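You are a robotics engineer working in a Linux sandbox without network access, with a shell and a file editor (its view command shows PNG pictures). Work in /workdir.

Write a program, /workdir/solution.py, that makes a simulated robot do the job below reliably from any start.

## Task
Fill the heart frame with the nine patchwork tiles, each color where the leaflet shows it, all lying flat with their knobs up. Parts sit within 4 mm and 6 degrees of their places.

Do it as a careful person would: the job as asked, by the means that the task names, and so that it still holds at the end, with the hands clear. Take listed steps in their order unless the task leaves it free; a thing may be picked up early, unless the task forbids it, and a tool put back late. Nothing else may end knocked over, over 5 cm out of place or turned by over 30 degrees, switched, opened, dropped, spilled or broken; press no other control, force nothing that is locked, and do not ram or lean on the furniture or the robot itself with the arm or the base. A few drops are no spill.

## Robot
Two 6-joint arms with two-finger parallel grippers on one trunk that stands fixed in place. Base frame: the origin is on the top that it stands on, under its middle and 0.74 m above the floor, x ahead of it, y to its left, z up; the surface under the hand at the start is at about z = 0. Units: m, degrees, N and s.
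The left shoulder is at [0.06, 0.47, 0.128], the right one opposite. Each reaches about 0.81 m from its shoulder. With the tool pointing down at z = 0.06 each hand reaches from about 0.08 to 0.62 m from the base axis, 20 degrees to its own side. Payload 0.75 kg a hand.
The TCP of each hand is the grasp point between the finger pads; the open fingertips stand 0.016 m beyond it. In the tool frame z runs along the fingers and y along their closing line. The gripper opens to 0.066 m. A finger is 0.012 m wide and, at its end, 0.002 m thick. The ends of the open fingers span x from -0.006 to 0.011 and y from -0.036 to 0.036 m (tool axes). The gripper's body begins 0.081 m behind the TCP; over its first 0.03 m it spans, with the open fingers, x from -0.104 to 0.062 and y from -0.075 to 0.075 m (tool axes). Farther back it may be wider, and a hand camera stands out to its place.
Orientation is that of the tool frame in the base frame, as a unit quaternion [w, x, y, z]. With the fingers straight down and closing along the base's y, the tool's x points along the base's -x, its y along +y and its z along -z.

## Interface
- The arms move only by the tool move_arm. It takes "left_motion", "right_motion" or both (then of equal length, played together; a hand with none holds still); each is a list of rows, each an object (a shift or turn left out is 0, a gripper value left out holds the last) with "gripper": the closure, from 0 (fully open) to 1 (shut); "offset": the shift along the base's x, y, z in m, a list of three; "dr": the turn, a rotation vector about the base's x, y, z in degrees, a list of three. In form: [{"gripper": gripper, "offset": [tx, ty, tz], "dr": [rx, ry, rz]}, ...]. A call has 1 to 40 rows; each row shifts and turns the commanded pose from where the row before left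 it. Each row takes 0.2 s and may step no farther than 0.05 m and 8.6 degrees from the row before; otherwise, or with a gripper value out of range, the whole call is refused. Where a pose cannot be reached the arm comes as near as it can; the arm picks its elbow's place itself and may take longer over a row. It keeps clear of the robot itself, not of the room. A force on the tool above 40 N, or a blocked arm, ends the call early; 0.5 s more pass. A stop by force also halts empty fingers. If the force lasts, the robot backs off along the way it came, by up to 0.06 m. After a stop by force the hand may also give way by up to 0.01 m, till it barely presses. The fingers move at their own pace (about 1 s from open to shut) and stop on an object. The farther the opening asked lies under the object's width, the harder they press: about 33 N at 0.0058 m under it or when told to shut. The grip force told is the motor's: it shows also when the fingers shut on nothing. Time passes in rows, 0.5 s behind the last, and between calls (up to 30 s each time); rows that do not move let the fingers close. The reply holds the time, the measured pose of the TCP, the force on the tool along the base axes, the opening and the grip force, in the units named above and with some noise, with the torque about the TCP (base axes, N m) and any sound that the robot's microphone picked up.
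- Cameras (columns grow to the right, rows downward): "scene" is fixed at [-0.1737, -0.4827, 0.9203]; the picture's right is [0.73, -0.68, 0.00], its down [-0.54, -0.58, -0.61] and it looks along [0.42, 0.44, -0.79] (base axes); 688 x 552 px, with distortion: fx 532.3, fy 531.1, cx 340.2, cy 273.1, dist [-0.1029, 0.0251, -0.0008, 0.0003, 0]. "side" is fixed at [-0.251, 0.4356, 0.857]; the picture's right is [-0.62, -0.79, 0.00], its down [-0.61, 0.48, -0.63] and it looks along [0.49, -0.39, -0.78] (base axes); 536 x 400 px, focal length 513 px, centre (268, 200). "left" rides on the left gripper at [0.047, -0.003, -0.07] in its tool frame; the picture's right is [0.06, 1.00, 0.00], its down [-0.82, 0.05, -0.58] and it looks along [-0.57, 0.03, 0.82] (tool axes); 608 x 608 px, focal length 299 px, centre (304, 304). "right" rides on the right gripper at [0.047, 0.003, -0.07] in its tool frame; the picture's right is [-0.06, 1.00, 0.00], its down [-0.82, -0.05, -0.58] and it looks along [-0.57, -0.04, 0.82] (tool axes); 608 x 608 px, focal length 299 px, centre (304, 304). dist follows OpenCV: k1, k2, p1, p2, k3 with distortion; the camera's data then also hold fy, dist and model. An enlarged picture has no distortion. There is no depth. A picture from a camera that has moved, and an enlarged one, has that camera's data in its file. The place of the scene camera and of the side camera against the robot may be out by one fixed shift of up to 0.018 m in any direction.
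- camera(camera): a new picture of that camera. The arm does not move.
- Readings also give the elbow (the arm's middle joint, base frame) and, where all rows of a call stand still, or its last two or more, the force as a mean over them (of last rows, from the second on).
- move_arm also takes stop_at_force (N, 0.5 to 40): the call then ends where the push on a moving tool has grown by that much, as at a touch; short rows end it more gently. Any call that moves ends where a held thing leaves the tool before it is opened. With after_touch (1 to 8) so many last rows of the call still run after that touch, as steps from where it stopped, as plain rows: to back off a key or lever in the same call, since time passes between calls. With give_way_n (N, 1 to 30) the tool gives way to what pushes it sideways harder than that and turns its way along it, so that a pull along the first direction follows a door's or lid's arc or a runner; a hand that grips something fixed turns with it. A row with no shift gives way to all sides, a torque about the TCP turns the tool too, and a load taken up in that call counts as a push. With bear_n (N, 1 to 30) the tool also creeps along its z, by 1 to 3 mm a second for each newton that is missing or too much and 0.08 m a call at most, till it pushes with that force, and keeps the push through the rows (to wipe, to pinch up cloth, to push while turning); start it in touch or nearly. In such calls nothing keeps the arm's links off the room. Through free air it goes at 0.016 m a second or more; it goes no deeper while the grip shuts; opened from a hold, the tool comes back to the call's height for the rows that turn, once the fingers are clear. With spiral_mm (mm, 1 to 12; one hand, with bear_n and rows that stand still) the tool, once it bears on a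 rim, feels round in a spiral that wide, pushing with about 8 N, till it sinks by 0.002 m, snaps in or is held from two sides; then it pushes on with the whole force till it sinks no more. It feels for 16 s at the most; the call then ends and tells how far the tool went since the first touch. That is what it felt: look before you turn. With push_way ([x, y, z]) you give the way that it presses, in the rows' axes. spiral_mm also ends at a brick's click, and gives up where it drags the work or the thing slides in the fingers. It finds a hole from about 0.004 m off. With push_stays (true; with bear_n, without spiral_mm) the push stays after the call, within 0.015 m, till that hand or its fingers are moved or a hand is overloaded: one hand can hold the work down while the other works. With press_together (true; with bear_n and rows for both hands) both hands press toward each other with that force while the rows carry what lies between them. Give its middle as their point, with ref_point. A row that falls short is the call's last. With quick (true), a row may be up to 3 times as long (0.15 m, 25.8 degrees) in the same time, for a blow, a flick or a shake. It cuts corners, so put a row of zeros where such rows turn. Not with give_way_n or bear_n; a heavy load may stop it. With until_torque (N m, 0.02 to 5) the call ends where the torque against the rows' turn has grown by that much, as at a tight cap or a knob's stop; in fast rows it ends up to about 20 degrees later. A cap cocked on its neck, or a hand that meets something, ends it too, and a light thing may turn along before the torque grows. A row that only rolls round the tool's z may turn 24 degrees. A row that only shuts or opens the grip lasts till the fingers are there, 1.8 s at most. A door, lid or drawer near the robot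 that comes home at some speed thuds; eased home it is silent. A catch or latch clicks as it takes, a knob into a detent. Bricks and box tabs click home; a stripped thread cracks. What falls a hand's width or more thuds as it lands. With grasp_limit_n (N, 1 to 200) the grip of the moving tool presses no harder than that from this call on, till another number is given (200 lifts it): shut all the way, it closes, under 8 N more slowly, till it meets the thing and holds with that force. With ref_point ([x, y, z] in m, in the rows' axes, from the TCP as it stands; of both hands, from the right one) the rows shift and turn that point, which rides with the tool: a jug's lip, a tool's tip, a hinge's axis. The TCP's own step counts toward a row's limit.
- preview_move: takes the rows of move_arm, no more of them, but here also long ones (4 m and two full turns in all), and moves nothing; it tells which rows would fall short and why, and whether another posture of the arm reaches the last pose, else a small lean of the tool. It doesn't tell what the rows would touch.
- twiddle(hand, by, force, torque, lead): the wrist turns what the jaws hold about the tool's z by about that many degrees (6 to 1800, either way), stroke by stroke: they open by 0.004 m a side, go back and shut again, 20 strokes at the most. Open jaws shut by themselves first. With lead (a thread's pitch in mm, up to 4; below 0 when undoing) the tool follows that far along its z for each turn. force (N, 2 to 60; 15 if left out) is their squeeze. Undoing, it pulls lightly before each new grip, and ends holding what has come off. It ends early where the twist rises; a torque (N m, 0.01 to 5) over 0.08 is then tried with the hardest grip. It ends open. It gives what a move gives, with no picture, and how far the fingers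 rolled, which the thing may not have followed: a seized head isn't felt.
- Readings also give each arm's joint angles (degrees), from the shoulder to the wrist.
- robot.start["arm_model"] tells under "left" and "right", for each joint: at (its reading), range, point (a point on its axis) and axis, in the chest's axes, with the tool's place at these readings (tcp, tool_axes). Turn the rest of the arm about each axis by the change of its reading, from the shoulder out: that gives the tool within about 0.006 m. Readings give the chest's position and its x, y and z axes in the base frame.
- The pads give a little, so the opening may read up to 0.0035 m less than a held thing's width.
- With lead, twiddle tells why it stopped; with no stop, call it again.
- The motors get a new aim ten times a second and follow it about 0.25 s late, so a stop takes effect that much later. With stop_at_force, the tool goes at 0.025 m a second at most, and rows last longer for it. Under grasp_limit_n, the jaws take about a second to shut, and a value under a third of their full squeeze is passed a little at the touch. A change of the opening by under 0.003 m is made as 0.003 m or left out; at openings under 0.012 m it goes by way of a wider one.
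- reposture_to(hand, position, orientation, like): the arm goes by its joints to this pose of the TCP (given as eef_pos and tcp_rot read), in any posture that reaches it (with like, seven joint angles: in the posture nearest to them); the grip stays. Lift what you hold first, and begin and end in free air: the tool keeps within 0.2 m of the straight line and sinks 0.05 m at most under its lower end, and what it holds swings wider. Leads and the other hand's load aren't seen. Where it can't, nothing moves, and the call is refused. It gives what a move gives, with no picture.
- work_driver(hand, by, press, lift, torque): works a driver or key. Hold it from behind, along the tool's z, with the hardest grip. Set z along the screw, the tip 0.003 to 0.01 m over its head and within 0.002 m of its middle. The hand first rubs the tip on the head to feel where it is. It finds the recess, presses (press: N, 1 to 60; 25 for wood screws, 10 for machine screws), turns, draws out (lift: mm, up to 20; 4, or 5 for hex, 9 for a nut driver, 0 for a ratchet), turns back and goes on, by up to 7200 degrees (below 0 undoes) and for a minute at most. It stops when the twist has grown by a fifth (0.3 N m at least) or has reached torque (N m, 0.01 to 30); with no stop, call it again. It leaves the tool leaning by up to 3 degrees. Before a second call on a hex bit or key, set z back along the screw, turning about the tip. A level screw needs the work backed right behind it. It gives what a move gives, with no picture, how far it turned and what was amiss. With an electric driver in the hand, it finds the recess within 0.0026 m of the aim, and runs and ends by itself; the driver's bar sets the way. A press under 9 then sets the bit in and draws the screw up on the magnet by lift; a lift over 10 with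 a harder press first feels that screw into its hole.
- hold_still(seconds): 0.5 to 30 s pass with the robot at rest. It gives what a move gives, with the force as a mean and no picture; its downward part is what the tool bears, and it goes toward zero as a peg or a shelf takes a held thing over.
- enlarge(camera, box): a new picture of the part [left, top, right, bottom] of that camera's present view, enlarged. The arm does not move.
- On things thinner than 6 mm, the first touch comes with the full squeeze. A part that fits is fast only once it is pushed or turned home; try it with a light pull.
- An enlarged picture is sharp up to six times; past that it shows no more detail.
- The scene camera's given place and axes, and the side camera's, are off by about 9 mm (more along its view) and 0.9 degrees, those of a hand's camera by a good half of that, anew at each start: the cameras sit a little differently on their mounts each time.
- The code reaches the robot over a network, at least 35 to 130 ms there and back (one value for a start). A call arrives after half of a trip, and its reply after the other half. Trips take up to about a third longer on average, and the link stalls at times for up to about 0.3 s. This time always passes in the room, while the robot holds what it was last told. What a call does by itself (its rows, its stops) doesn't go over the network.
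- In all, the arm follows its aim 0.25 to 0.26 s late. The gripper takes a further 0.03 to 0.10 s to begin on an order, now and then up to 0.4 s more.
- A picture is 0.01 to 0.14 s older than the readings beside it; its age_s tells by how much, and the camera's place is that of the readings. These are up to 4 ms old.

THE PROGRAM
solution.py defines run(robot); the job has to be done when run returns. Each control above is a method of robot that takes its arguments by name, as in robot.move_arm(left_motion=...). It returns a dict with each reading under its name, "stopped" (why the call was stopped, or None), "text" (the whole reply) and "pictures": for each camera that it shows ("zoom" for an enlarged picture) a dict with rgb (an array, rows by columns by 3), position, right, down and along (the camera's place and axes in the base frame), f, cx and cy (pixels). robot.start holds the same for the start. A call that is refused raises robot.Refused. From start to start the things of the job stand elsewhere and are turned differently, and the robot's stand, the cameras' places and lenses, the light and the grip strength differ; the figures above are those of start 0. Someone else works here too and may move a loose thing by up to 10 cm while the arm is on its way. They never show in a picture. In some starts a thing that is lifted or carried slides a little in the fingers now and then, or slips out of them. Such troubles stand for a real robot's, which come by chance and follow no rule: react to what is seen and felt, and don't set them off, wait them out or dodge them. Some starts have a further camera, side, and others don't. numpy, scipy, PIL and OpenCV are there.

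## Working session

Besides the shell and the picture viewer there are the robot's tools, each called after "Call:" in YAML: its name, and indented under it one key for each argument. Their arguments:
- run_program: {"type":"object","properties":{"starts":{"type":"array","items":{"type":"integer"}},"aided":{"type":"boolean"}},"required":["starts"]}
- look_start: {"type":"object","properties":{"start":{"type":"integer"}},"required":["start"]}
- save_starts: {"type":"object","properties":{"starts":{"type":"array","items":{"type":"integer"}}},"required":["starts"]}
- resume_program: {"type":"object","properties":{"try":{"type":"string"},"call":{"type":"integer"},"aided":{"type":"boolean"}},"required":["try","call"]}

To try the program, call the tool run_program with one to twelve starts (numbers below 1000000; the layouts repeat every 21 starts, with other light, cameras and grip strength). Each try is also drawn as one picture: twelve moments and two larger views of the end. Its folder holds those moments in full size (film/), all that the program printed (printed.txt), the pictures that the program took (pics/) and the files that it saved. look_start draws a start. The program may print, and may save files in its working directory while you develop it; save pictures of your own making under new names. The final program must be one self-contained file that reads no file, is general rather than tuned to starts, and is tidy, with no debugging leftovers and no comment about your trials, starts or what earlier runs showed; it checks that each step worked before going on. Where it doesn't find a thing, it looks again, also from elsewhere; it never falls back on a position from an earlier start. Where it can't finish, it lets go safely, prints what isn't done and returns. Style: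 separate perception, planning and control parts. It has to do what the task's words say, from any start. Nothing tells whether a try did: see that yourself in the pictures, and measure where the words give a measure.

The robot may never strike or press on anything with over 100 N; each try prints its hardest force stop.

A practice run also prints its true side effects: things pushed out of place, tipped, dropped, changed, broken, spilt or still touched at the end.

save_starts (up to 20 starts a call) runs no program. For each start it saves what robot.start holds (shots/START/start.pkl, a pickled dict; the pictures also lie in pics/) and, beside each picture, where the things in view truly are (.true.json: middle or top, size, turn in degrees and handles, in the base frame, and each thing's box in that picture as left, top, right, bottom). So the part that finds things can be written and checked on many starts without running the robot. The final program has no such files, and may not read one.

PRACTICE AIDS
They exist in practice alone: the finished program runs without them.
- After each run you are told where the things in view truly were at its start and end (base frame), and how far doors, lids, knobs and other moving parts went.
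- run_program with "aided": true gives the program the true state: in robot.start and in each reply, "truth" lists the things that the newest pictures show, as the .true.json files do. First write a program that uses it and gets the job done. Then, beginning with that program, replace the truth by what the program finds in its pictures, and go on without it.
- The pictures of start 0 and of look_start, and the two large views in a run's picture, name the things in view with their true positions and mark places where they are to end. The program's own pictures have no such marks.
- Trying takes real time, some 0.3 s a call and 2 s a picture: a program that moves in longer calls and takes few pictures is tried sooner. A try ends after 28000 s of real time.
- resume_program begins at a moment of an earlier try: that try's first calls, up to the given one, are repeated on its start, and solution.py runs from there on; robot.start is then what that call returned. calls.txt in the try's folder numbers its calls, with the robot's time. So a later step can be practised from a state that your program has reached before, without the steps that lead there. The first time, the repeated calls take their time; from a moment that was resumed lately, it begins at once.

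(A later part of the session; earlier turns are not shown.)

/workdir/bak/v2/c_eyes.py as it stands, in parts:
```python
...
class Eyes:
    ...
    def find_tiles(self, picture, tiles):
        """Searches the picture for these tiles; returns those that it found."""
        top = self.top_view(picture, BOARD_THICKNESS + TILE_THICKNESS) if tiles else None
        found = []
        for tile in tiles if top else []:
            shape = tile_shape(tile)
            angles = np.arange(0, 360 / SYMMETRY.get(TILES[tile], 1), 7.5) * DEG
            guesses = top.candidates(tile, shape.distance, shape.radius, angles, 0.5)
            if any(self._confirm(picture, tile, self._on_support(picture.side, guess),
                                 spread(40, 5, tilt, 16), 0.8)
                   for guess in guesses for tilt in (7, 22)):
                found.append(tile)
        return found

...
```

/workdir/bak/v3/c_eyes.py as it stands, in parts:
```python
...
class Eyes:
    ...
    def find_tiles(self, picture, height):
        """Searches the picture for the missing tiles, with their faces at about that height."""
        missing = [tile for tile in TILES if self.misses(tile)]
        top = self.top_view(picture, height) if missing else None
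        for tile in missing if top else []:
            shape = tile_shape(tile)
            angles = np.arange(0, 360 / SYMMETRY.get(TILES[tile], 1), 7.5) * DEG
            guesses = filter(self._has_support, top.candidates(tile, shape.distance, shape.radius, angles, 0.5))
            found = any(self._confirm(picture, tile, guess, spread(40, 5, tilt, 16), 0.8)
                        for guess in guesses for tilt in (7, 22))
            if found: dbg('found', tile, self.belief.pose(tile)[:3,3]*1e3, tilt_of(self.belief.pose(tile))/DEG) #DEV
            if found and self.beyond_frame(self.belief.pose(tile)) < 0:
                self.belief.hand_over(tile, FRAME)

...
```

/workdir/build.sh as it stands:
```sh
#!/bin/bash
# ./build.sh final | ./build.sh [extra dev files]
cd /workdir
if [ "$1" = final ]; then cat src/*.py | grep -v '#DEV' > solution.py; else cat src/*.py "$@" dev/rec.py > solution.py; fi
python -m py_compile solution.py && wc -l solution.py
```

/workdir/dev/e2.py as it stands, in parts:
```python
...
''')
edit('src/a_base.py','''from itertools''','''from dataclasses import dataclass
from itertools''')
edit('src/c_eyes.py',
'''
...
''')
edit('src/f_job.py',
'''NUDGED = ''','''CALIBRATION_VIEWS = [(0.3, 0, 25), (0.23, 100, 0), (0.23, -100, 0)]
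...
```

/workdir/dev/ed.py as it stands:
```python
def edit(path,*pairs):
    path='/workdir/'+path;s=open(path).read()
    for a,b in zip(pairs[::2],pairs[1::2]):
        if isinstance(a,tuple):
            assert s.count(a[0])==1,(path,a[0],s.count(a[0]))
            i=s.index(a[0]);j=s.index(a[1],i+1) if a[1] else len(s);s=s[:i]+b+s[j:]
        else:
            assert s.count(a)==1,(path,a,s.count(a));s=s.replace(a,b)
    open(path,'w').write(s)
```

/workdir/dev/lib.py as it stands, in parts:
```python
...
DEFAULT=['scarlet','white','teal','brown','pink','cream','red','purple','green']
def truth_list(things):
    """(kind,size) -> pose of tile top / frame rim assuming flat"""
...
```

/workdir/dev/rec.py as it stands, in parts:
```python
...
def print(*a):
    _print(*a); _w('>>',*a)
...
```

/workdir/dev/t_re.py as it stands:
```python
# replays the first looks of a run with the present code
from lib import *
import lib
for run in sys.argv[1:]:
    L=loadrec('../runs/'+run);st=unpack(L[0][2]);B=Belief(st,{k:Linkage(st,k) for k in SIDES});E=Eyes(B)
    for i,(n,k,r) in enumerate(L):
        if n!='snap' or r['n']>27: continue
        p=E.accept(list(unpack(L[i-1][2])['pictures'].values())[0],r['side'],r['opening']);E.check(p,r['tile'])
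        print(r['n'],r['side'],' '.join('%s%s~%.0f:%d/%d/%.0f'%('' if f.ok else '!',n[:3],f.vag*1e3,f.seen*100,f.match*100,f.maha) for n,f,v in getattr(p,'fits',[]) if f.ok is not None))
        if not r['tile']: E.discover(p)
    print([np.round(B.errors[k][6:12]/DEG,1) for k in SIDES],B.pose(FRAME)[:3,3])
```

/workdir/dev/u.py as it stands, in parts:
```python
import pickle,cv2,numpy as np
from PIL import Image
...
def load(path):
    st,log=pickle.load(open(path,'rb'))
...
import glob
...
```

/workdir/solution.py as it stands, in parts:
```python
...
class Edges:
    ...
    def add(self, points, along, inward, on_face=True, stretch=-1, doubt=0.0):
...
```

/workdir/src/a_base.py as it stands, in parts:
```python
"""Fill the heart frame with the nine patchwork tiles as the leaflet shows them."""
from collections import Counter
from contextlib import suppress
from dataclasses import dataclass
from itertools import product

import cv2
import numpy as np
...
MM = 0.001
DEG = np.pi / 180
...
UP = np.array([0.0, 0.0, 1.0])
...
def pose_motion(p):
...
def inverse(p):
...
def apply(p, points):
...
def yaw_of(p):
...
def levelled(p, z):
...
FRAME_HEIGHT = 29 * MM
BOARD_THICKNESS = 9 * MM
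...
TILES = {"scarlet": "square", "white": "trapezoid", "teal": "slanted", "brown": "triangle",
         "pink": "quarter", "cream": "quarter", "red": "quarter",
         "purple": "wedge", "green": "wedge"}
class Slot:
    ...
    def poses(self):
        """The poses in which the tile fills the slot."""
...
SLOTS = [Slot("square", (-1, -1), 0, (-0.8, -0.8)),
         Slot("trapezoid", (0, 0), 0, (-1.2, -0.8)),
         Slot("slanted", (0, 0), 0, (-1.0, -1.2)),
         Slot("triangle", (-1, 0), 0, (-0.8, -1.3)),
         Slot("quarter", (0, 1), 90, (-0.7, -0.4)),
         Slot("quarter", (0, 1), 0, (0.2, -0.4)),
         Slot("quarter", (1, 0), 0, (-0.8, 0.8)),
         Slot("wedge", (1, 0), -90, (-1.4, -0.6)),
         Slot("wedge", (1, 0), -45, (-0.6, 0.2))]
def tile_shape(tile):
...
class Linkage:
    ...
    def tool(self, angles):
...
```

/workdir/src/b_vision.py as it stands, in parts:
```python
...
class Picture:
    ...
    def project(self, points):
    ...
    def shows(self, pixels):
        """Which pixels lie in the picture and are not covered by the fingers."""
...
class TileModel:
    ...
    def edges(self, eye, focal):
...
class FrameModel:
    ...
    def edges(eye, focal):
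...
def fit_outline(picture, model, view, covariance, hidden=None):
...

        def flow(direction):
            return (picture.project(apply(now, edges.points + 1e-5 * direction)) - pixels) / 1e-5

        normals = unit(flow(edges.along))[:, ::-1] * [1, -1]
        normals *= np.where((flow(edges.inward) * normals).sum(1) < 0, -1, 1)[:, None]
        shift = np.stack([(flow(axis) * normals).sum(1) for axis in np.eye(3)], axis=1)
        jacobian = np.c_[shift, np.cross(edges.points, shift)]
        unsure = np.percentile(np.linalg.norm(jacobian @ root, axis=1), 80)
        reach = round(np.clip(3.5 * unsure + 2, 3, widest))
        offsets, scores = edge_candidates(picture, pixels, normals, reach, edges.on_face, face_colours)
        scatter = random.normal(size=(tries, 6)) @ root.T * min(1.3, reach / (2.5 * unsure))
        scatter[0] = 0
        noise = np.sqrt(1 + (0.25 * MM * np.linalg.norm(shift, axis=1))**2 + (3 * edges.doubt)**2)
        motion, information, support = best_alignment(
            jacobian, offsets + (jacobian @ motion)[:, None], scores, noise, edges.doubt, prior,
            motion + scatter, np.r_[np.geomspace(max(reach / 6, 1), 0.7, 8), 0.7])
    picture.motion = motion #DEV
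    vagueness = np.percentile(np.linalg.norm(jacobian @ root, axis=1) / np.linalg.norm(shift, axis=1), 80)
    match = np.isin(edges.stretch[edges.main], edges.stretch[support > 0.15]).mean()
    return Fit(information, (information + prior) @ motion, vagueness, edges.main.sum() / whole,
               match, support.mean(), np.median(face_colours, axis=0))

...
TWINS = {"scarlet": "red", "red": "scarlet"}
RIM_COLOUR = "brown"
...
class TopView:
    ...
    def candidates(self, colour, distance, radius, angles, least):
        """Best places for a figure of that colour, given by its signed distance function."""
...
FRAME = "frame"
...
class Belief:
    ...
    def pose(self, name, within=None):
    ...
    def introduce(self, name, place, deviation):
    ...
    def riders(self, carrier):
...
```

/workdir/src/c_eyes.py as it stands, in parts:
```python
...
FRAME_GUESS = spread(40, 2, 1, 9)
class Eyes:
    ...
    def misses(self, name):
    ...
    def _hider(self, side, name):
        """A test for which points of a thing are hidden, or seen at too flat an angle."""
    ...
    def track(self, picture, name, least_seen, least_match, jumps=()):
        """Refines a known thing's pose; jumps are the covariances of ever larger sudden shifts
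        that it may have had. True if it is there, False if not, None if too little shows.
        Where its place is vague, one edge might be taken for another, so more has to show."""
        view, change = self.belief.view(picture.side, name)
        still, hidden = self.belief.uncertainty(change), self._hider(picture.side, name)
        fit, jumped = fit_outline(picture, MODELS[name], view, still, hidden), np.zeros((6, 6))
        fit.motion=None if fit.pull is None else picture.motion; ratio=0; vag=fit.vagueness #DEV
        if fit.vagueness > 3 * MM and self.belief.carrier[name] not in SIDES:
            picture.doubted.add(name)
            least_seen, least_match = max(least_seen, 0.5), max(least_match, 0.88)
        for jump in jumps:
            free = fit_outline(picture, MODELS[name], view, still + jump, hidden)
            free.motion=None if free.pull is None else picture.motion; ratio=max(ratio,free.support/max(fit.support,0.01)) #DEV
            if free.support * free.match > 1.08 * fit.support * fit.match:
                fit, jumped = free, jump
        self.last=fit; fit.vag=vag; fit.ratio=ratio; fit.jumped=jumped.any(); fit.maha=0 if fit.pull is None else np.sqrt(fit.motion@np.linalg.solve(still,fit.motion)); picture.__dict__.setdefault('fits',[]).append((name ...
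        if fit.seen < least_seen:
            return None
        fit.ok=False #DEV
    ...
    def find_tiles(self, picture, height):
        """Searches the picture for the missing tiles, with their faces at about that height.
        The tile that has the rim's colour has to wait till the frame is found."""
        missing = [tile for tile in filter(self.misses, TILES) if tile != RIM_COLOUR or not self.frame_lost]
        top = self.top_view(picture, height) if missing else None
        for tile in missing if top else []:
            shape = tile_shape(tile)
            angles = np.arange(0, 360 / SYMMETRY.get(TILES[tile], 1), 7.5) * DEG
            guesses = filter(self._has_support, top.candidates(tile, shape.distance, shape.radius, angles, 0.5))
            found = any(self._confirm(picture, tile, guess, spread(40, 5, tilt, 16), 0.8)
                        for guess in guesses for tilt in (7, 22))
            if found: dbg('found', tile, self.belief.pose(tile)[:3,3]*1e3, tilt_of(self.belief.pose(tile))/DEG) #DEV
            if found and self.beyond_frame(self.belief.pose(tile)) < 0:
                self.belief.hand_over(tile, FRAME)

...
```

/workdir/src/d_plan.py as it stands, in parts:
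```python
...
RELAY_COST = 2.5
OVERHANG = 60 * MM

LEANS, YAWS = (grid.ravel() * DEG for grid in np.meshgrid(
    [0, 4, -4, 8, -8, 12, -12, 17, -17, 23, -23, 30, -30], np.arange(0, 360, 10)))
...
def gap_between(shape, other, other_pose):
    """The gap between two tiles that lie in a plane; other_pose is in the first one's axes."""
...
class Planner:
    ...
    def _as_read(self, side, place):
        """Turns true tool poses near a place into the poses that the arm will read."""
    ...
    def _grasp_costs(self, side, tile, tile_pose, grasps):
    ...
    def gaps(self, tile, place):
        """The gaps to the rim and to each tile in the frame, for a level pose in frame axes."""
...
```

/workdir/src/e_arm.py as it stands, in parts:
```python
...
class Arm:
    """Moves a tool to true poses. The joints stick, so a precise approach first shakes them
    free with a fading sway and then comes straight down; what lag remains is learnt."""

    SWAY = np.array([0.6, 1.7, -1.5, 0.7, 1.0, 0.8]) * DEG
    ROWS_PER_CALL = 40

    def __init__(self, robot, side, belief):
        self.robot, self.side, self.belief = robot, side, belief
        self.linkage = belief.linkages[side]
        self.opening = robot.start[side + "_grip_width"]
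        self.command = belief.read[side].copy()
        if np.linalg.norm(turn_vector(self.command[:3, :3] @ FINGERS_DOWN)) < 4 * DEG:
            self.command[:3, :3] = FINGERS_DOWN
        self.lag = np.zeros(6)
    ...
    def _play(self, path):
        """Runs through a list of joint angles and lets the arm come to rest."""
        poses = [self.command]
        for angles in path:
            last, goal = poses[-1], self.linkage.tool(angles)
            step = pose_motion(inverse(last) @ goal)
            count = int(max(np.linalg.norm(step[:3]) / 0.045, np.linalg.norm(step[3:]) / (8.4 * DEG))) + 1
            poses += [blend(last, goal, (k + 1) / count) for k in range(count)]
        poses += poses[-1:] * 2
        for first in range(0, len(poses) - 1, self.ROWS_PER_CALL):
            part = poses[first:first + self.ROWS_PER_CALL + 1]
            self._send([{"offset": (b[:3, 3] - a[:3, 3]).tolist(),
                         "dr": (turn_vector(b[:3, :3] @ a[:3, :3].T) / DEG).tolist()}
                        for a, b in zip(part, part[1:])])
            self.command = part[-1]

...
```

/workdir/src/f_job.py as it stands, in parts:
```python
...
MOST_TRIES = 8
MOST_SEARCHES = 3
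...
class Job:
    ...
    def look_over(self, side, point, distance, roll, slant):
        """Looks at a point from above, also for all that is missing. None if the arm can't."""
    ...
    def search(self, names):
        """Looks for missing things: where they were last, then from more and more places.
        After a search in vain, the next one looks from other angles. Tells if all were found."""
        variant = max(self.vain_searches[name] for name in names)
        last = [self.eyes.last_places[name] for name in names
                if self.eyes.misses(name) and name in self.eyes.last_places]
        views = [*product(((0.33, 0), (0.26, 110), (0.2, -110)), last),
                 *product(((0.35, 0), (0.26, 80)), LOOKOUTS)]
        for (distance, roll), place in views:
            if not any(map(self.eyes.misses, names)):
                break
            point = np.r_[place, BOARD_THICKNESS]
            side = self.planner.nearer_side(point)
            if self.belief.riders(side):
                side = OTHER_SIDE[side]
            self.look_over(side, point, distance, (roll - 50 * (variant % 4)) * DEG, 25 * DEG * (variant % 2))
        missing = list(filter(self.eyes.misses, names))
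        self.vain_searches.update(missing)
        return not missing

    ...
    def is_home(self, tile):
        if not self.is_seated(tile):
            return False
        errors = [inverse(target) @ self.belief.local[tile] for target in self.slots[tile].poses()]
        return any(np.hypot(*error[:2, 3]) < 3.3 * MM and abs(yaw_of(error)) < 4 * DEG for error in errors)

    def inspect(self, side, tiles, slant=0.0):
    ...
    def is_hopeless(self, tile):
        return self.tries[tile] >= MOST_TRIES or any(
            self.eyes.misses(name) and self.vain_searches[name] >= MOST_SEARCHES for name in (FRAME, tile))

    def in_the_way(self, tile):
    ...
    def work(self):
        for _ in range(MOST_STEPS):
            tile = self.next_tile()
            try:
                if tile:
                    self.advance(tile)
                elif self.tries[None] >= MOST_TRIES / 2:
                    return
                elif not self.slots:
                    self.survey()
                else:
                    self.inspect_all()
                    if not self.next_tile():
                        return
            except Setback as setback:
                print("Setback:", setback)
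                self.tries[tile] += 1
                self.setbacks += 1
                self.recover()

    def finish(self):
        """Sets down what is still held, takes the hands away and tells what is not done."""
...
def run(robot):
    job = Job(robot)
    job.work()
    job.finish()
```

```bash
cd /workdir/dev && for d in ../runs/01[45]_*; do echo -n "${d: -11} "; grep STATE $d/log.txt | tail -1 | sed 's/.*STATE//; s/\[.*//' ; done; cat > t_true.py <<'E'
from lib import *
import re,pickle
np.set_printoptions(precision=1,suppress=True,linewidth=200,floatmode='fixed')
D=[];T=[]
for d in sorted(sum([glob.glob('/workdir/runs/'+a) for a in sys.argv[1:]],[])):
    log=open(d+'/log.txt').read()
    if 'All nine' not in log: continue
    L=sum([pickle.load(open(g,'rb')) for g in sorted(glob.glob(d+'/rec*.pkl'))[-2:]],[])
    tr=[r['truth'] for n,k,r in L if n!='snap' and len([t for t in r.get('truth') or [] if 'tile' in t['name']])==9][-1]
    b=[r for n,k,r in L if n=='snap'][-1]['belief'];tl=truth_list(tr);F=[P for n,P,t in tl if n==FRAME][0]
    e=[];o=[]
    for name,s in zip(DEFAULT,SLOTS):
        P=min([inverse(F)@P for n,P,t in tl if n==name],key=lambda P:np.linalg.norm((P-s.pose)[:2,3]))
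        o.append((P-s.pose)[:2,3]*1e3);e.append((b['local'][name]-P)[:2,3]*1e3)
    D.append(e);T.append(o);print(d[-11:],np.linalg.norm(o,axis=1))
D=np.array(D);T=np.array(T);print('belief-truth mean',D.mean(0).T,'sd',D.std(0).T,'true mean',T.mean(0).T,sep='\n')
E
python t_true.py '014*' '015*'
```

```text
014_start14  sca(-0.9 -0.4 0.2d) whi(-2.1 -0.9 0.3d) tea(-1.4 -1.3 0.2d) bro(-1.2 -1.6 -0.0d) pin(-0.5 1.1 -0.4d) cre(0.6 0.4 -0.1d) red(0.0 1.3 0.1d) pur(-0.4 -0.8 0.2d) gre(-0.1 1.7 -0.2d) 
014_start16  sca(-0.5 -1.0 -0.2d) whi(-1.5 -1.0 -0.1d) tea(-1.0 -1.7 -0.1d) bro(-0.8 -0.9 0.3d) pin(-0.8 0.5 0.1d) cre(1.0 -0.1 -0.2d) red(-0.2 0.5 0.3d) pur(-2.0 -0.5 0.2d) gre(-0.9 -0.3 0.3d) 
014_start17  sca(-1.1 -0.4 -0.1d) whi(-0.6 -0.9 -0.1d) tea(-0.2 -1.5 -0.5d) bro(-0.1 -1.8 -0.2d) pin(-0.4 0.8 -0.7d) cre(0.5 0.2 -0.5d) red(0.1 0.7 -0.2d) pur(-0.1 -0.7 0.4d) gre(-0.7 -0.3 0.5d) 
014_start21  sca(-1.4 -0.6 0.1d) whi(-2.5 -0.4 0.2d) tea(-0.7 0.4 0.3d) bro(-0.8 -0.6 -0.0d) pin(-1.1 0.5 0.7d) cre(-0.4 -0.1 1.1d) red(-1.5 1.5 0.5d) pur(-1.9 -0.3 0.0d) gre(0.9 1.1 -0.4d) 
014_start22  sca(-1.1 -0.8 0.0d) whi(-1.1 -0.9 -0.1d) tea(-0.4 -1.3 -0.2d) bro(-1.0 -1.1 -0.0d) pin(-0.9 -0.3 0.8d) cre(-1.3 0.1 0.6d) red(-0.8 0.3 0.7d) pur(-1.8 -1.1 -1.1d) gre(-0.5 0.0 -0.8d) 
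014_start23  sca(-0.8 -0.9 -0.0d) whi(-1.8 -0.5 1.1d) tea(-2.1 -1.1 0.7d) bro(-1.2 -0.4 -0.0d) pin(-1.1 0.1 0.5d) cre(0.8 0.2 0.2d) red(-2.6 0.6 0.1d) pur(-1.0 -1.0 -0.8d) gre(-0.4 0.3 0.2d) 
014_start24  sca(-0.9 -0.9 0.5d) whi(-1.5 -0.7 0.7d) tea(-1.2 -1.4 0.7d) bro(-0.8 -0.9 -0.5d) pin(-1.0 0.5 0.3d) cre(-0.9 0.0 -0.3d) red(0.2 1.0 0.7d) pur(-0.3 0.1 0.7d) gre(-0.5 -0.2 -0.3d) 
014_start25  sca(-0.8 -1.1 -0.0d) whi(-1.8 -1.0 -0.1d) tea(-1.1 -1.6 -0.1d) bro(-1.0 -2.5 -0.1d) pin(-1.1 -1.1 0.1d) cre(0.5 0.6 -0.5d) red(0.0 1.1 -0.0d) pur(-1.0 -1.0 -0.4d) gre(0.2 0.6 -0.5d) 
014_start26  sca(2.6 -0.6 -0.7d) whi(2.8 -0.1 -1.4d) tea(-2.2 0.3 -1.1d) 
014_start27  sca(-0.9 -1.0 -0.3d) whi(-1.8 -1.1 -0.1d) tea(-0.6 -1.3 0.0d) bro(-1.2 -2.7 -0.3d) pin(-0.8 -0.2 0.5d) cre(0.8 -0.6 0.4d) red(-0.3 0.6 -0.5d) pur(-1.6 -0.5 0.2d) gre(-0.5 0.5 -0.6d) 
014_start28  sca(-1.1 -0.8 0.3d) whi(-2.2 0.5 2.3d) tea(-2.5 0.3 2.2d) bro(-0.3 -0.3 2.2d) pin(-0.7 0.1 -0.2d) cre(-0.5 1.6 0.5d) red(-0.1 0.9 0.5d) pur(-1.5 -0.5 0.5d) gre(-1.2 1.2 0.5d) 
014_start29  sca(-0.7 -0.6 -0.2d) whi(-0.8 -0.7 0.2d) tea(-1.3 -1.7 -0.3d) bro(-1.1 -0.7 0.0d) pin(-1.0 0.4 0.4d) cre(-0.7 -0.0 0.2d) red(-1.3 1.7 1.8d) pur(-1.6 -1.0 0.1d) gre(0.1 -0.4 0.5d) 
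015_start26  sca(-1.0 -0.8 0.1d) whi(-0.4 -1.0 -0.4d) tea(-0.0 -1.8 -0.2d) bro(-0.6 -2.5 0.5d) pin(-0.8 -0.0 -0.3d) cre(0.1 -0.2 -0.4d) red(-0.2 0.9 -0.2d) pur(-1.5 -0.2 -0.5d) gre(-0.6 0.8 -0.0d) 
015_start30  sca(-0.5 -0.7 0.2d) whi(-1.6 -0.3 0.6d) tea(-0.4 -0.1 0.3d) bro(-1.2 -0.6 -0.0d) pin(-0.9 0.6 0.3d) cre(0.3 0.4 0.1d) red(-1.1 1.3 0.9d) pur(-1.5 -1.0 -0.0d) gre(-0.3 -0.5 -0.1d) 
015_start31  sca(-1.2 -1.0 0.2d) whi(-2.3 -0.4 1.3d) tea(-2.2 -1.1 1.1d) bro(-1.0 -0.7 0.2d) pin(-0.9 0.3 -0.2d) cre(-0.5 0.5 -1.7d) red(-0.9 1.3 0.9d) pur(-1.5 -1.0 0.0d) gre(-0.7 0.2 -0.3d) 
015_start32  sca(-0.5 0.4 -0.1d) whi(-1.6 -0.4 -0.0d) tea(-1.2 -0.9 -0.4d) bro(0.6 0.1 -0.1d) pin(-1.1 0.2 -0.0d) cre(-2.0 -2.1 -0.4d) red(-2.0 0.7 1.0d) pur(-1.8 -1.1 0.2d) gre(-1.7 0.0 1.0d) 
015_start33  sca(-1.2 -1.2 -0.0d) whi(-0.2 -1.1 -0.1d) tea(-0.1 -2.3 -0.1d) bro(-0.2 -1.7 0.0d) pin(-1.2 -0.4 0.4d) cre(-0.1 0.3 -0.1d) red(0.4 1.2 0.1d) pur(-1.2 -1.0 0.0d) gre(0.0 0.4 0.4d) 
015_start34  sca(-1.1 -0.9 -0.1d) whi(-0.6 -1.1 0.0d) tea(-0.8 -2.1 -0.4d) bro(-0.5 -0.9 -0.1d) pin(-1.9 -0.7 2.1d) cre(-0.4 -0.0 0.4d) red(0.2 1.0 -0.1d) pur(-1.0 -0.1 -0.2d) gre(-0.1 0.1 1.0d) 
015_start35  sca(-0.5 -0.8 -0.3d) whi(-1.1 -0.9 -0.5d) tea(-0.9 -2.0 -0.5d) bro(-0.6 -1.3 0.5d) pin(-1.2 -2.0 0.6d) cre(-0.3 -0.8 -0.8d) red(0.3 1.1 0.0d) pur(-2.1 -0.9 0.2d) gre(-0.6 1.5 -0.1d) 
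015_start36  sca(0.5 -1.1 0.1d) whi(-0.6 -0.2 0.1d) tea(-0.2 0.2 -0.1d) bro(-1.0 0.3 -0.4d) pin(-0.4 0.1 0.5d) cre(0.5 -0.5 0.1d) red(-0.4 1.1 -0.1d) pur(-0.8 -0.6 -0.8d) gre(-0.5 0.2 -0.3d) 
015_start37  sca(-1.1 -1.1 0.1d) whi(-0.4 -1.0 -0.3d) tea(-0.5 -2.4 -0.3d) bro(-1.1 -1.5 -0.1d) pin(-0.6 -1.1 0.1d) cre(-0.7 0.6 -0.8d) red(-0.1 0.6 0.3d) pur(-1.5 -1.0 -0.3d) gre(-0.0 0.7 0.2d) 
015_start38  sca(-1.0 -0.9 0.3d) whi(-1.0 -0.9 0.2d) tea(-0.9 -1.8 0.1d) bro(-0.3 -0.2 -0.1d) pin(-0.9 -0.0 -0.1d) cre(0.9 0.3 0.2d) red(0.0 0.6 -0.2d) pur(-0.5 -0.8 -0.0d) gre(-1.2 0.7 -0.2d) 
015_start39  sca(-1.0 -1.0 0.1d) whi(-1.8 -1.0 -0.1d) tea(-0.5 -0.9 -0.1d) bro(-1.1 -1.5 -0.3d) pin(-0.5 -0.3 -0.1d) cre(0.6 0.4 -0.3d) red(-0.1 0.8 0.3d) pur(-0.2 -0.9 -1.5d) gre(-1.3 -0.5 -0.8d) 
015_start40  sca(-1.0 -1.0 -0.1d) whi(-1.8 -0.7 -0.3d) tea(-1.3 -1.2 -0.4d) bro(-0.8 -0.8 -0.3d) pin(-0.2 0.8 -0.7d) cre(-0.4 -0.3 -1.0d) red(-0.9 1.1 -0.1d) pur(-2.9 -1.1 -0.5d) gre(-0.3 1.3 -0.3d) 
014_start14 [1.6 2.8 2.1 1.6 0.6 0.9 0.6 1.5 1.7]
014_start16 [1.3 2.5 2.6 1.3 0.9 1.2 0.9 3.0 1.6]
014_start17 [0.9 1.6 1.0 0.8 1.4 0.9 1.0 0.9 1.6]
014_start21 [1.3 3.5 1.0 1.3 0.3 1.2 1.5 3.0 0.7]
014_start22 [2.5 2.3 1.8 2.7 1.8 2.5 1.7 2.7 1.5]
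014_start23 [1.3 2.3 2.5 1.4 1.3 1.2 2.7 1.9 1.0]
014_start24 [1.3 2.3 2.4 1.4 1.3 1.2 0.3 0.7 1.0]
014_start25 [1.3 2.8 2.1 2.6 1.8 0.3 1.3 2.4 0.6]
014_start27 [1.0 2.5 0.7 2.8 0.4 1.5 1.0 2.1 0.8]
014_start28 [1.6 2.5 1.8 0.3 0.4 1.8 0.9 1.5 1.6]
014_start29 [1.3 1.6 2.1 0.5 0.6 0.7 1.5 2.3 1.3]
015_start26 [1.5 0.5 2.1 2.6 1.1 0.6 2.1 1.5 2.0]
015_start30 [1.2 2.1 0.6 1.7 1.2 0.7 1.7 2.9 1.8]
015_start31 [1.3 1.9 2.5 1.4 0.6 0.9 2.5 1.3 0.8]
015_start32 [1.0 1.8 1.7 0.9 1.1 2.6 3.1 2.8 1.9]
015_start33 [1.2 1.1 2.3 2.0 1.8 0.7 2.1 1.0 1.5]
015_start34 [1.9 0.9 1.9 1.3 2.0 0.8 1.1 0.8 0.4]
015_start35 [1.6 1.4 2.3 1.6 2.4 1.1 0.6 2.3 1.4]
015_start36 [1.1 1.2 0.4 1.5 1.4 1.5 1.1 0.9 1.0]
015_start37 [1.6 0.6 3.2 2.4 2.9 1.4 1.4 1.3 1.6]
015_start38 [0.6 1.6 2.3 0.8 0.3 1.6 0.1 0.9 0.8]
015_start39 [1.6 1.8 1.7 2.9 1.3 0.7 2.2 0.6 1.7]
015_start40 [1.3 2.8 2.3 1.5 0.6 0.7 2.2 3.6 1.4]
belief-truth mean
[[-0.1  0.3  0.3  0.0 -0.0  0.1  0.2  0.2  0.4]
 [-0.0  0.0 -0.2 -0.1  0.1 -0.4 -0.0  0.1  0.0]]
sd
[[0.5 0.4 0.5 0.5 0.6 0.5 0.4 0.4 0.4]
 [0.5 0.5 0.5 0.8 0.6 0.5 0.7 0.5 0.6]]
true mean
[[-0.7 -1.6 -1.1 -0.7 -0.8 -0.1 -0.8 -1.4 -0.9]
 [-0.9 -0.8 -1.3 -1.2 -0.2 -0.3  0.9 -0.8  0.4]]
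```

```bash
cd /workdir/dev && python - <<'E'
from ed import edit
edit('src/a_base.py','''(-1.2, -0.8)),''','''(-0.9, -0.8)),''','''(-1.4, -0.6)),''','''(-1.1, -0.6)),''')
edit('src/c_eyes.py','''            picture.doubted.add(name)
            return False
''','''            if fit.seen * (1 - fit.match) > 0.05:
                picture.doubted.add(name)
            return False
''')
edit('src/f_job.py',
'''        return any(np.hypot(*error[:2, 3]) < 3.3 * MM and abs(yaw_of(error)) < 4 * DEG for error in errors)
''','''        twist, offset = min((abs(yaw_of(error)), np.hypot(*error[:2, 3])) for error in errors)
        return twist < 4 * DEG and offset + twist * 12 * MM < 3.2 * MM
''',
'''            except Setback as setback:''','''            except (Setback, self.robot.Refused) as setback:''',
'''    job.work()
    job.finish()''','''    try:
        job.work()
    finally:
        job.finish()''')
E
cd .. && ./build.sh final && (python -m pyflakes solution.py; python -m pycodestyle --max-line-length=110 solution.py) 2>&1 | head; awk 'length>105{print FILENAME": "FNR": "length}' solution.py | wc -l; awk 'length>110{print FNR": "$0}' solution.py; grep -n -i -e dbg -e DEV -e '__dict__' solution.py
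python - <<'E'
import ast,re,collections
s=open('/workdir/solution.py').read();t=ast.parse(s)
w=collections.Counter(re.findall(r'\w+',s))
names=set()
for n in ast.walk(t):
    if isinstance(n,(ast.FunctionDef,ast.ClassDef)): names.add(n.name)
    if isinstance(n,ast.Name) and isinstance(n.ctx,ast.Store): names.add(n.id)
    if isinstance(n,ast.Attribute) and isinstance(n.ctx,ast.Store): names.add(n.attr)
    if isinstance(n,ast.alias): names.add(n.asname or n.name)
print([n for n in names if w[n]<2])
for f in ast.walk(t):
    if isinstance(f,ast.FunctionDef):
        st={n.id for n in ast.walk(f) if isinstance(n,ast.Name) and isinstance(n.ctx,ast.Store)}|{a.arg for a in f.args.args}
        ld={n.id for n in ast.walk(f) if isinstance(n,ast.Name) and isinstance(n.ctx,ast.Load)}
        u=st-ld-{'_','self'}
        if u: print(f.name,u)
ld={n.attr for n in ast.walk(t) if isinstance(n,ast.Attribute) and isinstance(n.ctx,ast.Load)}
print({n.attr for n in ast.walk(t) if isinstance(n,ast.Attribute) and isinstance(n.ctx,ast.Store)}-ld)
E
```

```text
1926 solution.py
python3.13: No module named pyflakes
python3.13: No module named pycodestyle
16
1070:         shown = picture.shows(picture.project(apply(view, face))) & ~self._hider(picture.side, tile)(view, face)
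1101:             guesses = filter(self._has_support, top.candidates(tile, shape.distance, shape.radius, angles, 0.5))
1303:             return [(self._grasp_costs(side, tile, frame @ target, grasps), target) for target in slot.poses()]
99:    """Standard deviations of a pose, from millimetres and degrees."""
612:    """How many standard deviations white-balanced colours lie from a palette colour."""
819:    def introduce(self, name, place, deviation):
821:        self.unlearn(name, deviation)
823:    def unlearn(self, name, deviation):
827:        self.loosen(name, np.diag(deviation**2))
832:    def pin(self, name, local, deviation):
834:        information = np.diag(deviation**-2)
1034:    def _suppose(self, picture, name, guess, deviation):
1035:        """Ties a thing to the line of sight that it was seen on. With a deviation, it is
1038:        if deviation is not None:
1039:            belief.introduce(name, guess, deviation)
1047:    def _confirm(self, picture, name, guess, deviation, least_seen):
1050:        self._suppose(picture, name, guess, deviation)
[]
edges {'eye', 'focal'}
set()
```

```bash
cd /workdir && grep -v '#DEV' src/*.py | awk -F: '{l=length($0)-length($1)-1} l>105{print}'
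```

```text
src/b_vision.py:    vagueness = np.percentile(np.linalg.norm(jacobian @ root, axis=1) / np.linalg.norm(shift, axis=1), 80)
src/c_eyes.py:            belief.introduce(FRAME, levelled(belief.pose(FRAME), BOARD_THICKNESS + FRAME_HEIGHT), FRAME_GUESS)
src/c_eyes.py:        heights = {"board": BOARD_THICKNESS, "wood": 0.0, **dict.fromkeys(filter(self.misses, TILES), np.nan)}
src/c_eyes.py:        shown = picture.shows(picture.project(apply(view, face))) & ~self._hider(picture.side, tile)(view, face)
src/c_eyes.py:        return filled > 0.75 and spilt.mean() < (0.15 if tile in TWINS else 0.35) and knob > 0.6 and alone
src/c_eyes.py:        missing = [tile for tile in filter(self.misses, TILES) if tile != RIM_COLOUR or not self.frame_lost]
src/c_eyes.py:            guesses = filter(self._has_support, top.candidates(tile, shape.distance, shape.radius, angles, 0.5))
src/d_plan.py:        room = np.min([np.linalg.norm((points - post)[..., :2], axis=-1) for post in posts], axis=0) - 0.055
src/d_plan.py:        angles = linkage.angles(pose(30 * MM * UP) @ self._as_read(side, tools[:, :3, 3].mean(0)) @ tools)
src/d_plan.py:            return [(self._grasp_costs(side, tile, frame @ target, grasps), target) for target in slot.poses()]
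src/d_plan.py:        return [pose(a[:3, 3] + share * (b - a)[:3, 3], linkage.tool(first + share * (last - first))[:3, :3])
src/d_plan.py:                gaps[other] = gap_between(shape, tile_shape(other), inverse(place) @ self.belief.local[other])
src/e_arm.py:            count = int(max(np.linalg.norm(step[:3]) / 0.045, np.linalg.norm(step[3:]) / (8.4 * DEG))) + 1
src/f_job.py:            self.look_over(side, point, distance, (roll - 50 * (variant % 4)) * DEG, 25 * DEG * (variant % 2))
src/f_job.py:        if FRAME in picture.doubted and picture.confirmed.isdisjoint([FRAME, *self.belief.riders(FRAME)]):
src/f_job.py:            self.eyes.misses(name) and self.vain_searches[name] >= MOST_SEARCHES for name in (FRAME, tile))
```

```bash
cd /workdir/dev && python - <<'E'
from ed import edit
edit('src/a_base.py','''"""Fill the heart frame with the nine patchwork tiles as the leaflet shows them."""
''','''"""Fill the heart frame with the nine patchwork tiles as the leaflet shows them.

Perception fits the outlines of the frame and the tiles to the hand cameras' pictures and keeps
their poses, together with the errors of the arms, in one filter. Planning chooses the hand, the
grasp on the knob and the way into the gap. Control moves the arms, and checks each step by sight.
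"""
''')
edit('src/b_vision.py',
'''        noise = np.sqrt(1 + (0.25 * MM * np.linalg.norm(shift, axis=1))**2 + (3 * edges.doubt)**2)
''','''        noise = np.sqrt(1 + (0.25 * MM * scale)**2 + (3 * edges.doubt)**2)
''',
'''        unsure = np.percentile(np.linalg.norm(jacobian @ root, axis=1), 80)
''','''        scale, stray = np.linalg.norm(shift, axis=1), np.linalg.norm(jacobian @ root, axis=1)
        unsure = np.percentile(stray, 80)
''',
'''np.percentile(np.linalg.norm(jacobian @ root, axis=1) / np.linalg.norm(shift, axis=1), 80)''','''np.percentile(stray / scale, 80)''')
edit('src/c_eyes.py',
'''            belief.introduce(FRAME, levelled(belief.pose(FRAME), BOARD_THICKNESS + FRAME_HEIGHT), FRAME_GUESS)
''','''            guess = levelled(belief.pose(FRAME), BOARD_THICKNESS + FRAME_HEIGHT)
            belief.introduce(FRAME, guess, FRAME_GUESS)
''',
'''        heights = {"board": BOARD_THICKNESS, "wood": 0.0, **dict.fromkeys(filter(self.misses, TILES), np.nan)}
''','''        heights = {"board": BOARD_THICKNESS, "wood": 0.0}
        heights.update((tile, np.nan) for tile in TILES if self.misses(tile))
''',
'''        shown = picture.shows(picture.project(apply(view, face))) & ~self._hider(picture.side, tile)(view, face)
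''','''        hidden = self._hider(picture.side, tile)(view, face)
        shown = picture.shows(picture.project(apply(view, face))) & ~hidden
''',
'''        return filled > 0.75 and spilt.mean() < (0.15 if tile in TWINS else 0.35) and knob > 0.6 and alone
''','''        ends = spilt.mean() < (0.15 if tile in TWINS else 0.35)
        return filled > 0.75 and ends and knob > 0.6 and alone
''',
'''        missing = [tile for tile in filter(self.misses, TILES) if tile != RIM_COLOUR or not self.frame_lost]
''','''        missing = [tile for tile in TILES
                   if self.misses(tile) and not (tile == RIM_COLOUR and self.frame_lost)]
''',
'''            guesses = filter(self._has_support, top.candidates(tile, shape.distance, shape.radius, angles, 0.5))
''','''            guesses = top.candidates(tile, shape.distance, shape.radius, angles, 0.5)
''',
'''                        for guess in guesses for tilt in (7, 22))''','''                        for guess in filter(self._has_support, guesses) for tilt in (7, 22))''')
edit('src/d_plan.py',
'''        room = np.min([np.linalg.norm((points - post)[..., :2], axis=-1) for post in posts], axis=0) - 0.055
''','''        room = np.min([np.linalg.norm((points - post)[..., :2], axis=-1) - POST_RADIUS
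                       for post in posts], axis=0)
''',
'''OVERHANG = 60 * MM
''','''OVERHANG = 60 * MM
POST_RADIUS = 55 * MM
''',
'''        angles = linkage.angles(pose(30 * MM * UP) @ self._as_read(side, tools[:, :3, 3].mean(0)) @ tools)
''','''        as_read = self._as_read(side, tools[:, :3, 3].mean(0))
        angles = linkage.angles(pose(30 * MM * UP) @ as_read @ tools)
''',
'''            return [(self._grasp_costs(side, tile, frame @ target, grasps), target) for target in slot.poses()]
''','''            return [(self._grasp_costs(side, tile, frame @ target, grasps), target)
                    for target in slot.poses()]
''',
'''        return [pose(a[:3, 3] + share * (b - a)[:3, 3], linkage.tool(first + share * (last - first))[:3, :3])
''','''        return [pose((a + share * (b - a))[:3, 3], linkage.tool(first + share * (last - first))[:3, :3])
''',
'''                gaps[other] = gap_between(shape, tile_shape(other), inverse(place) @ self.belief.local[other])
''','''                beside = inverse(place) @ self.belief.local[other]
                gaps[other] = gap_between(shape, tile_shape(other), beside)
''')
edit('src/e_arm.py',
'''            step = pose_motion(inverse(last) @ goal)
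            count = int(max(np.linalg.norm(step[:3]) / 0.045, np.linalg.norm(step[3:]) / (8.4 * DEG))) + 1
''','''            length, swing = np.linalg.norm(pose_motion(inverse(last) @ goal).reshape(2, 3), axis=1)
            count = int(max(length / self.ROW_LENGTH, swing / self.ROW_SWING)) + 1
''',
'''    ROWS_PER_CALL = 40
''','''    ROWS_PER_CALL, ROW_LENGTH, ROW_SWING = 40, 45 * MM, 8.4 * DEG
''')
edit('src/f_job.py',
'''            self.look_over(side, point, distance, (roll - 50 * (variant % 4)) * DEG, 25 * DEG * (variant % 2))
''','''            self.look_over(side, point, distance, (roll - 50 * variant) * DEG, 25 * DEG * (variant % 2))
''',
'''        variant = max(self.vain_searches[name] for name in names)
''','''        variant = max(self.vain_searches[name] for name in names) % 4
''',
'''        if FRAME in picture.doubted and picture.confirmed.isdisjoint([FRAME, *self.belief.riders(FRAME)]):
''','''        under = [FRAME, *self.belief.riders(FRAME)]
        if FRAME in picture.doubted and picture.confirmed.isdisjoint(under):
''',
'''        return self.tries[tile] >= MOST_TRIES or any(
            self.eyes.misses(name) and self.vain_searches[name] >= MOST_SEARCHES for name in (FRAME, tile))
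''','''        missing = filter(self.eyes.misses, (FRAME, tile))
        return (self.tries[tile] >= MOST_TRIES
                or any(self.vain_searches[name] >= MOST_SEARCHES for name in missing))
''')
E
cd .. && ./build.sh final && cd dev && python t_re.py 014_start26 | tail -3
```

```text
1944 solution.py
24 right sca~1:86/100/1
26 right sca~0:84/100/1
[array([-0.7,  0.2, -0.2,  2.4,  2.3, -0.8]), array([ 1.7,  0.5,  0.4, -6. , -1.3, -0.1])] [ 0.36 -0.02  0.04]
```

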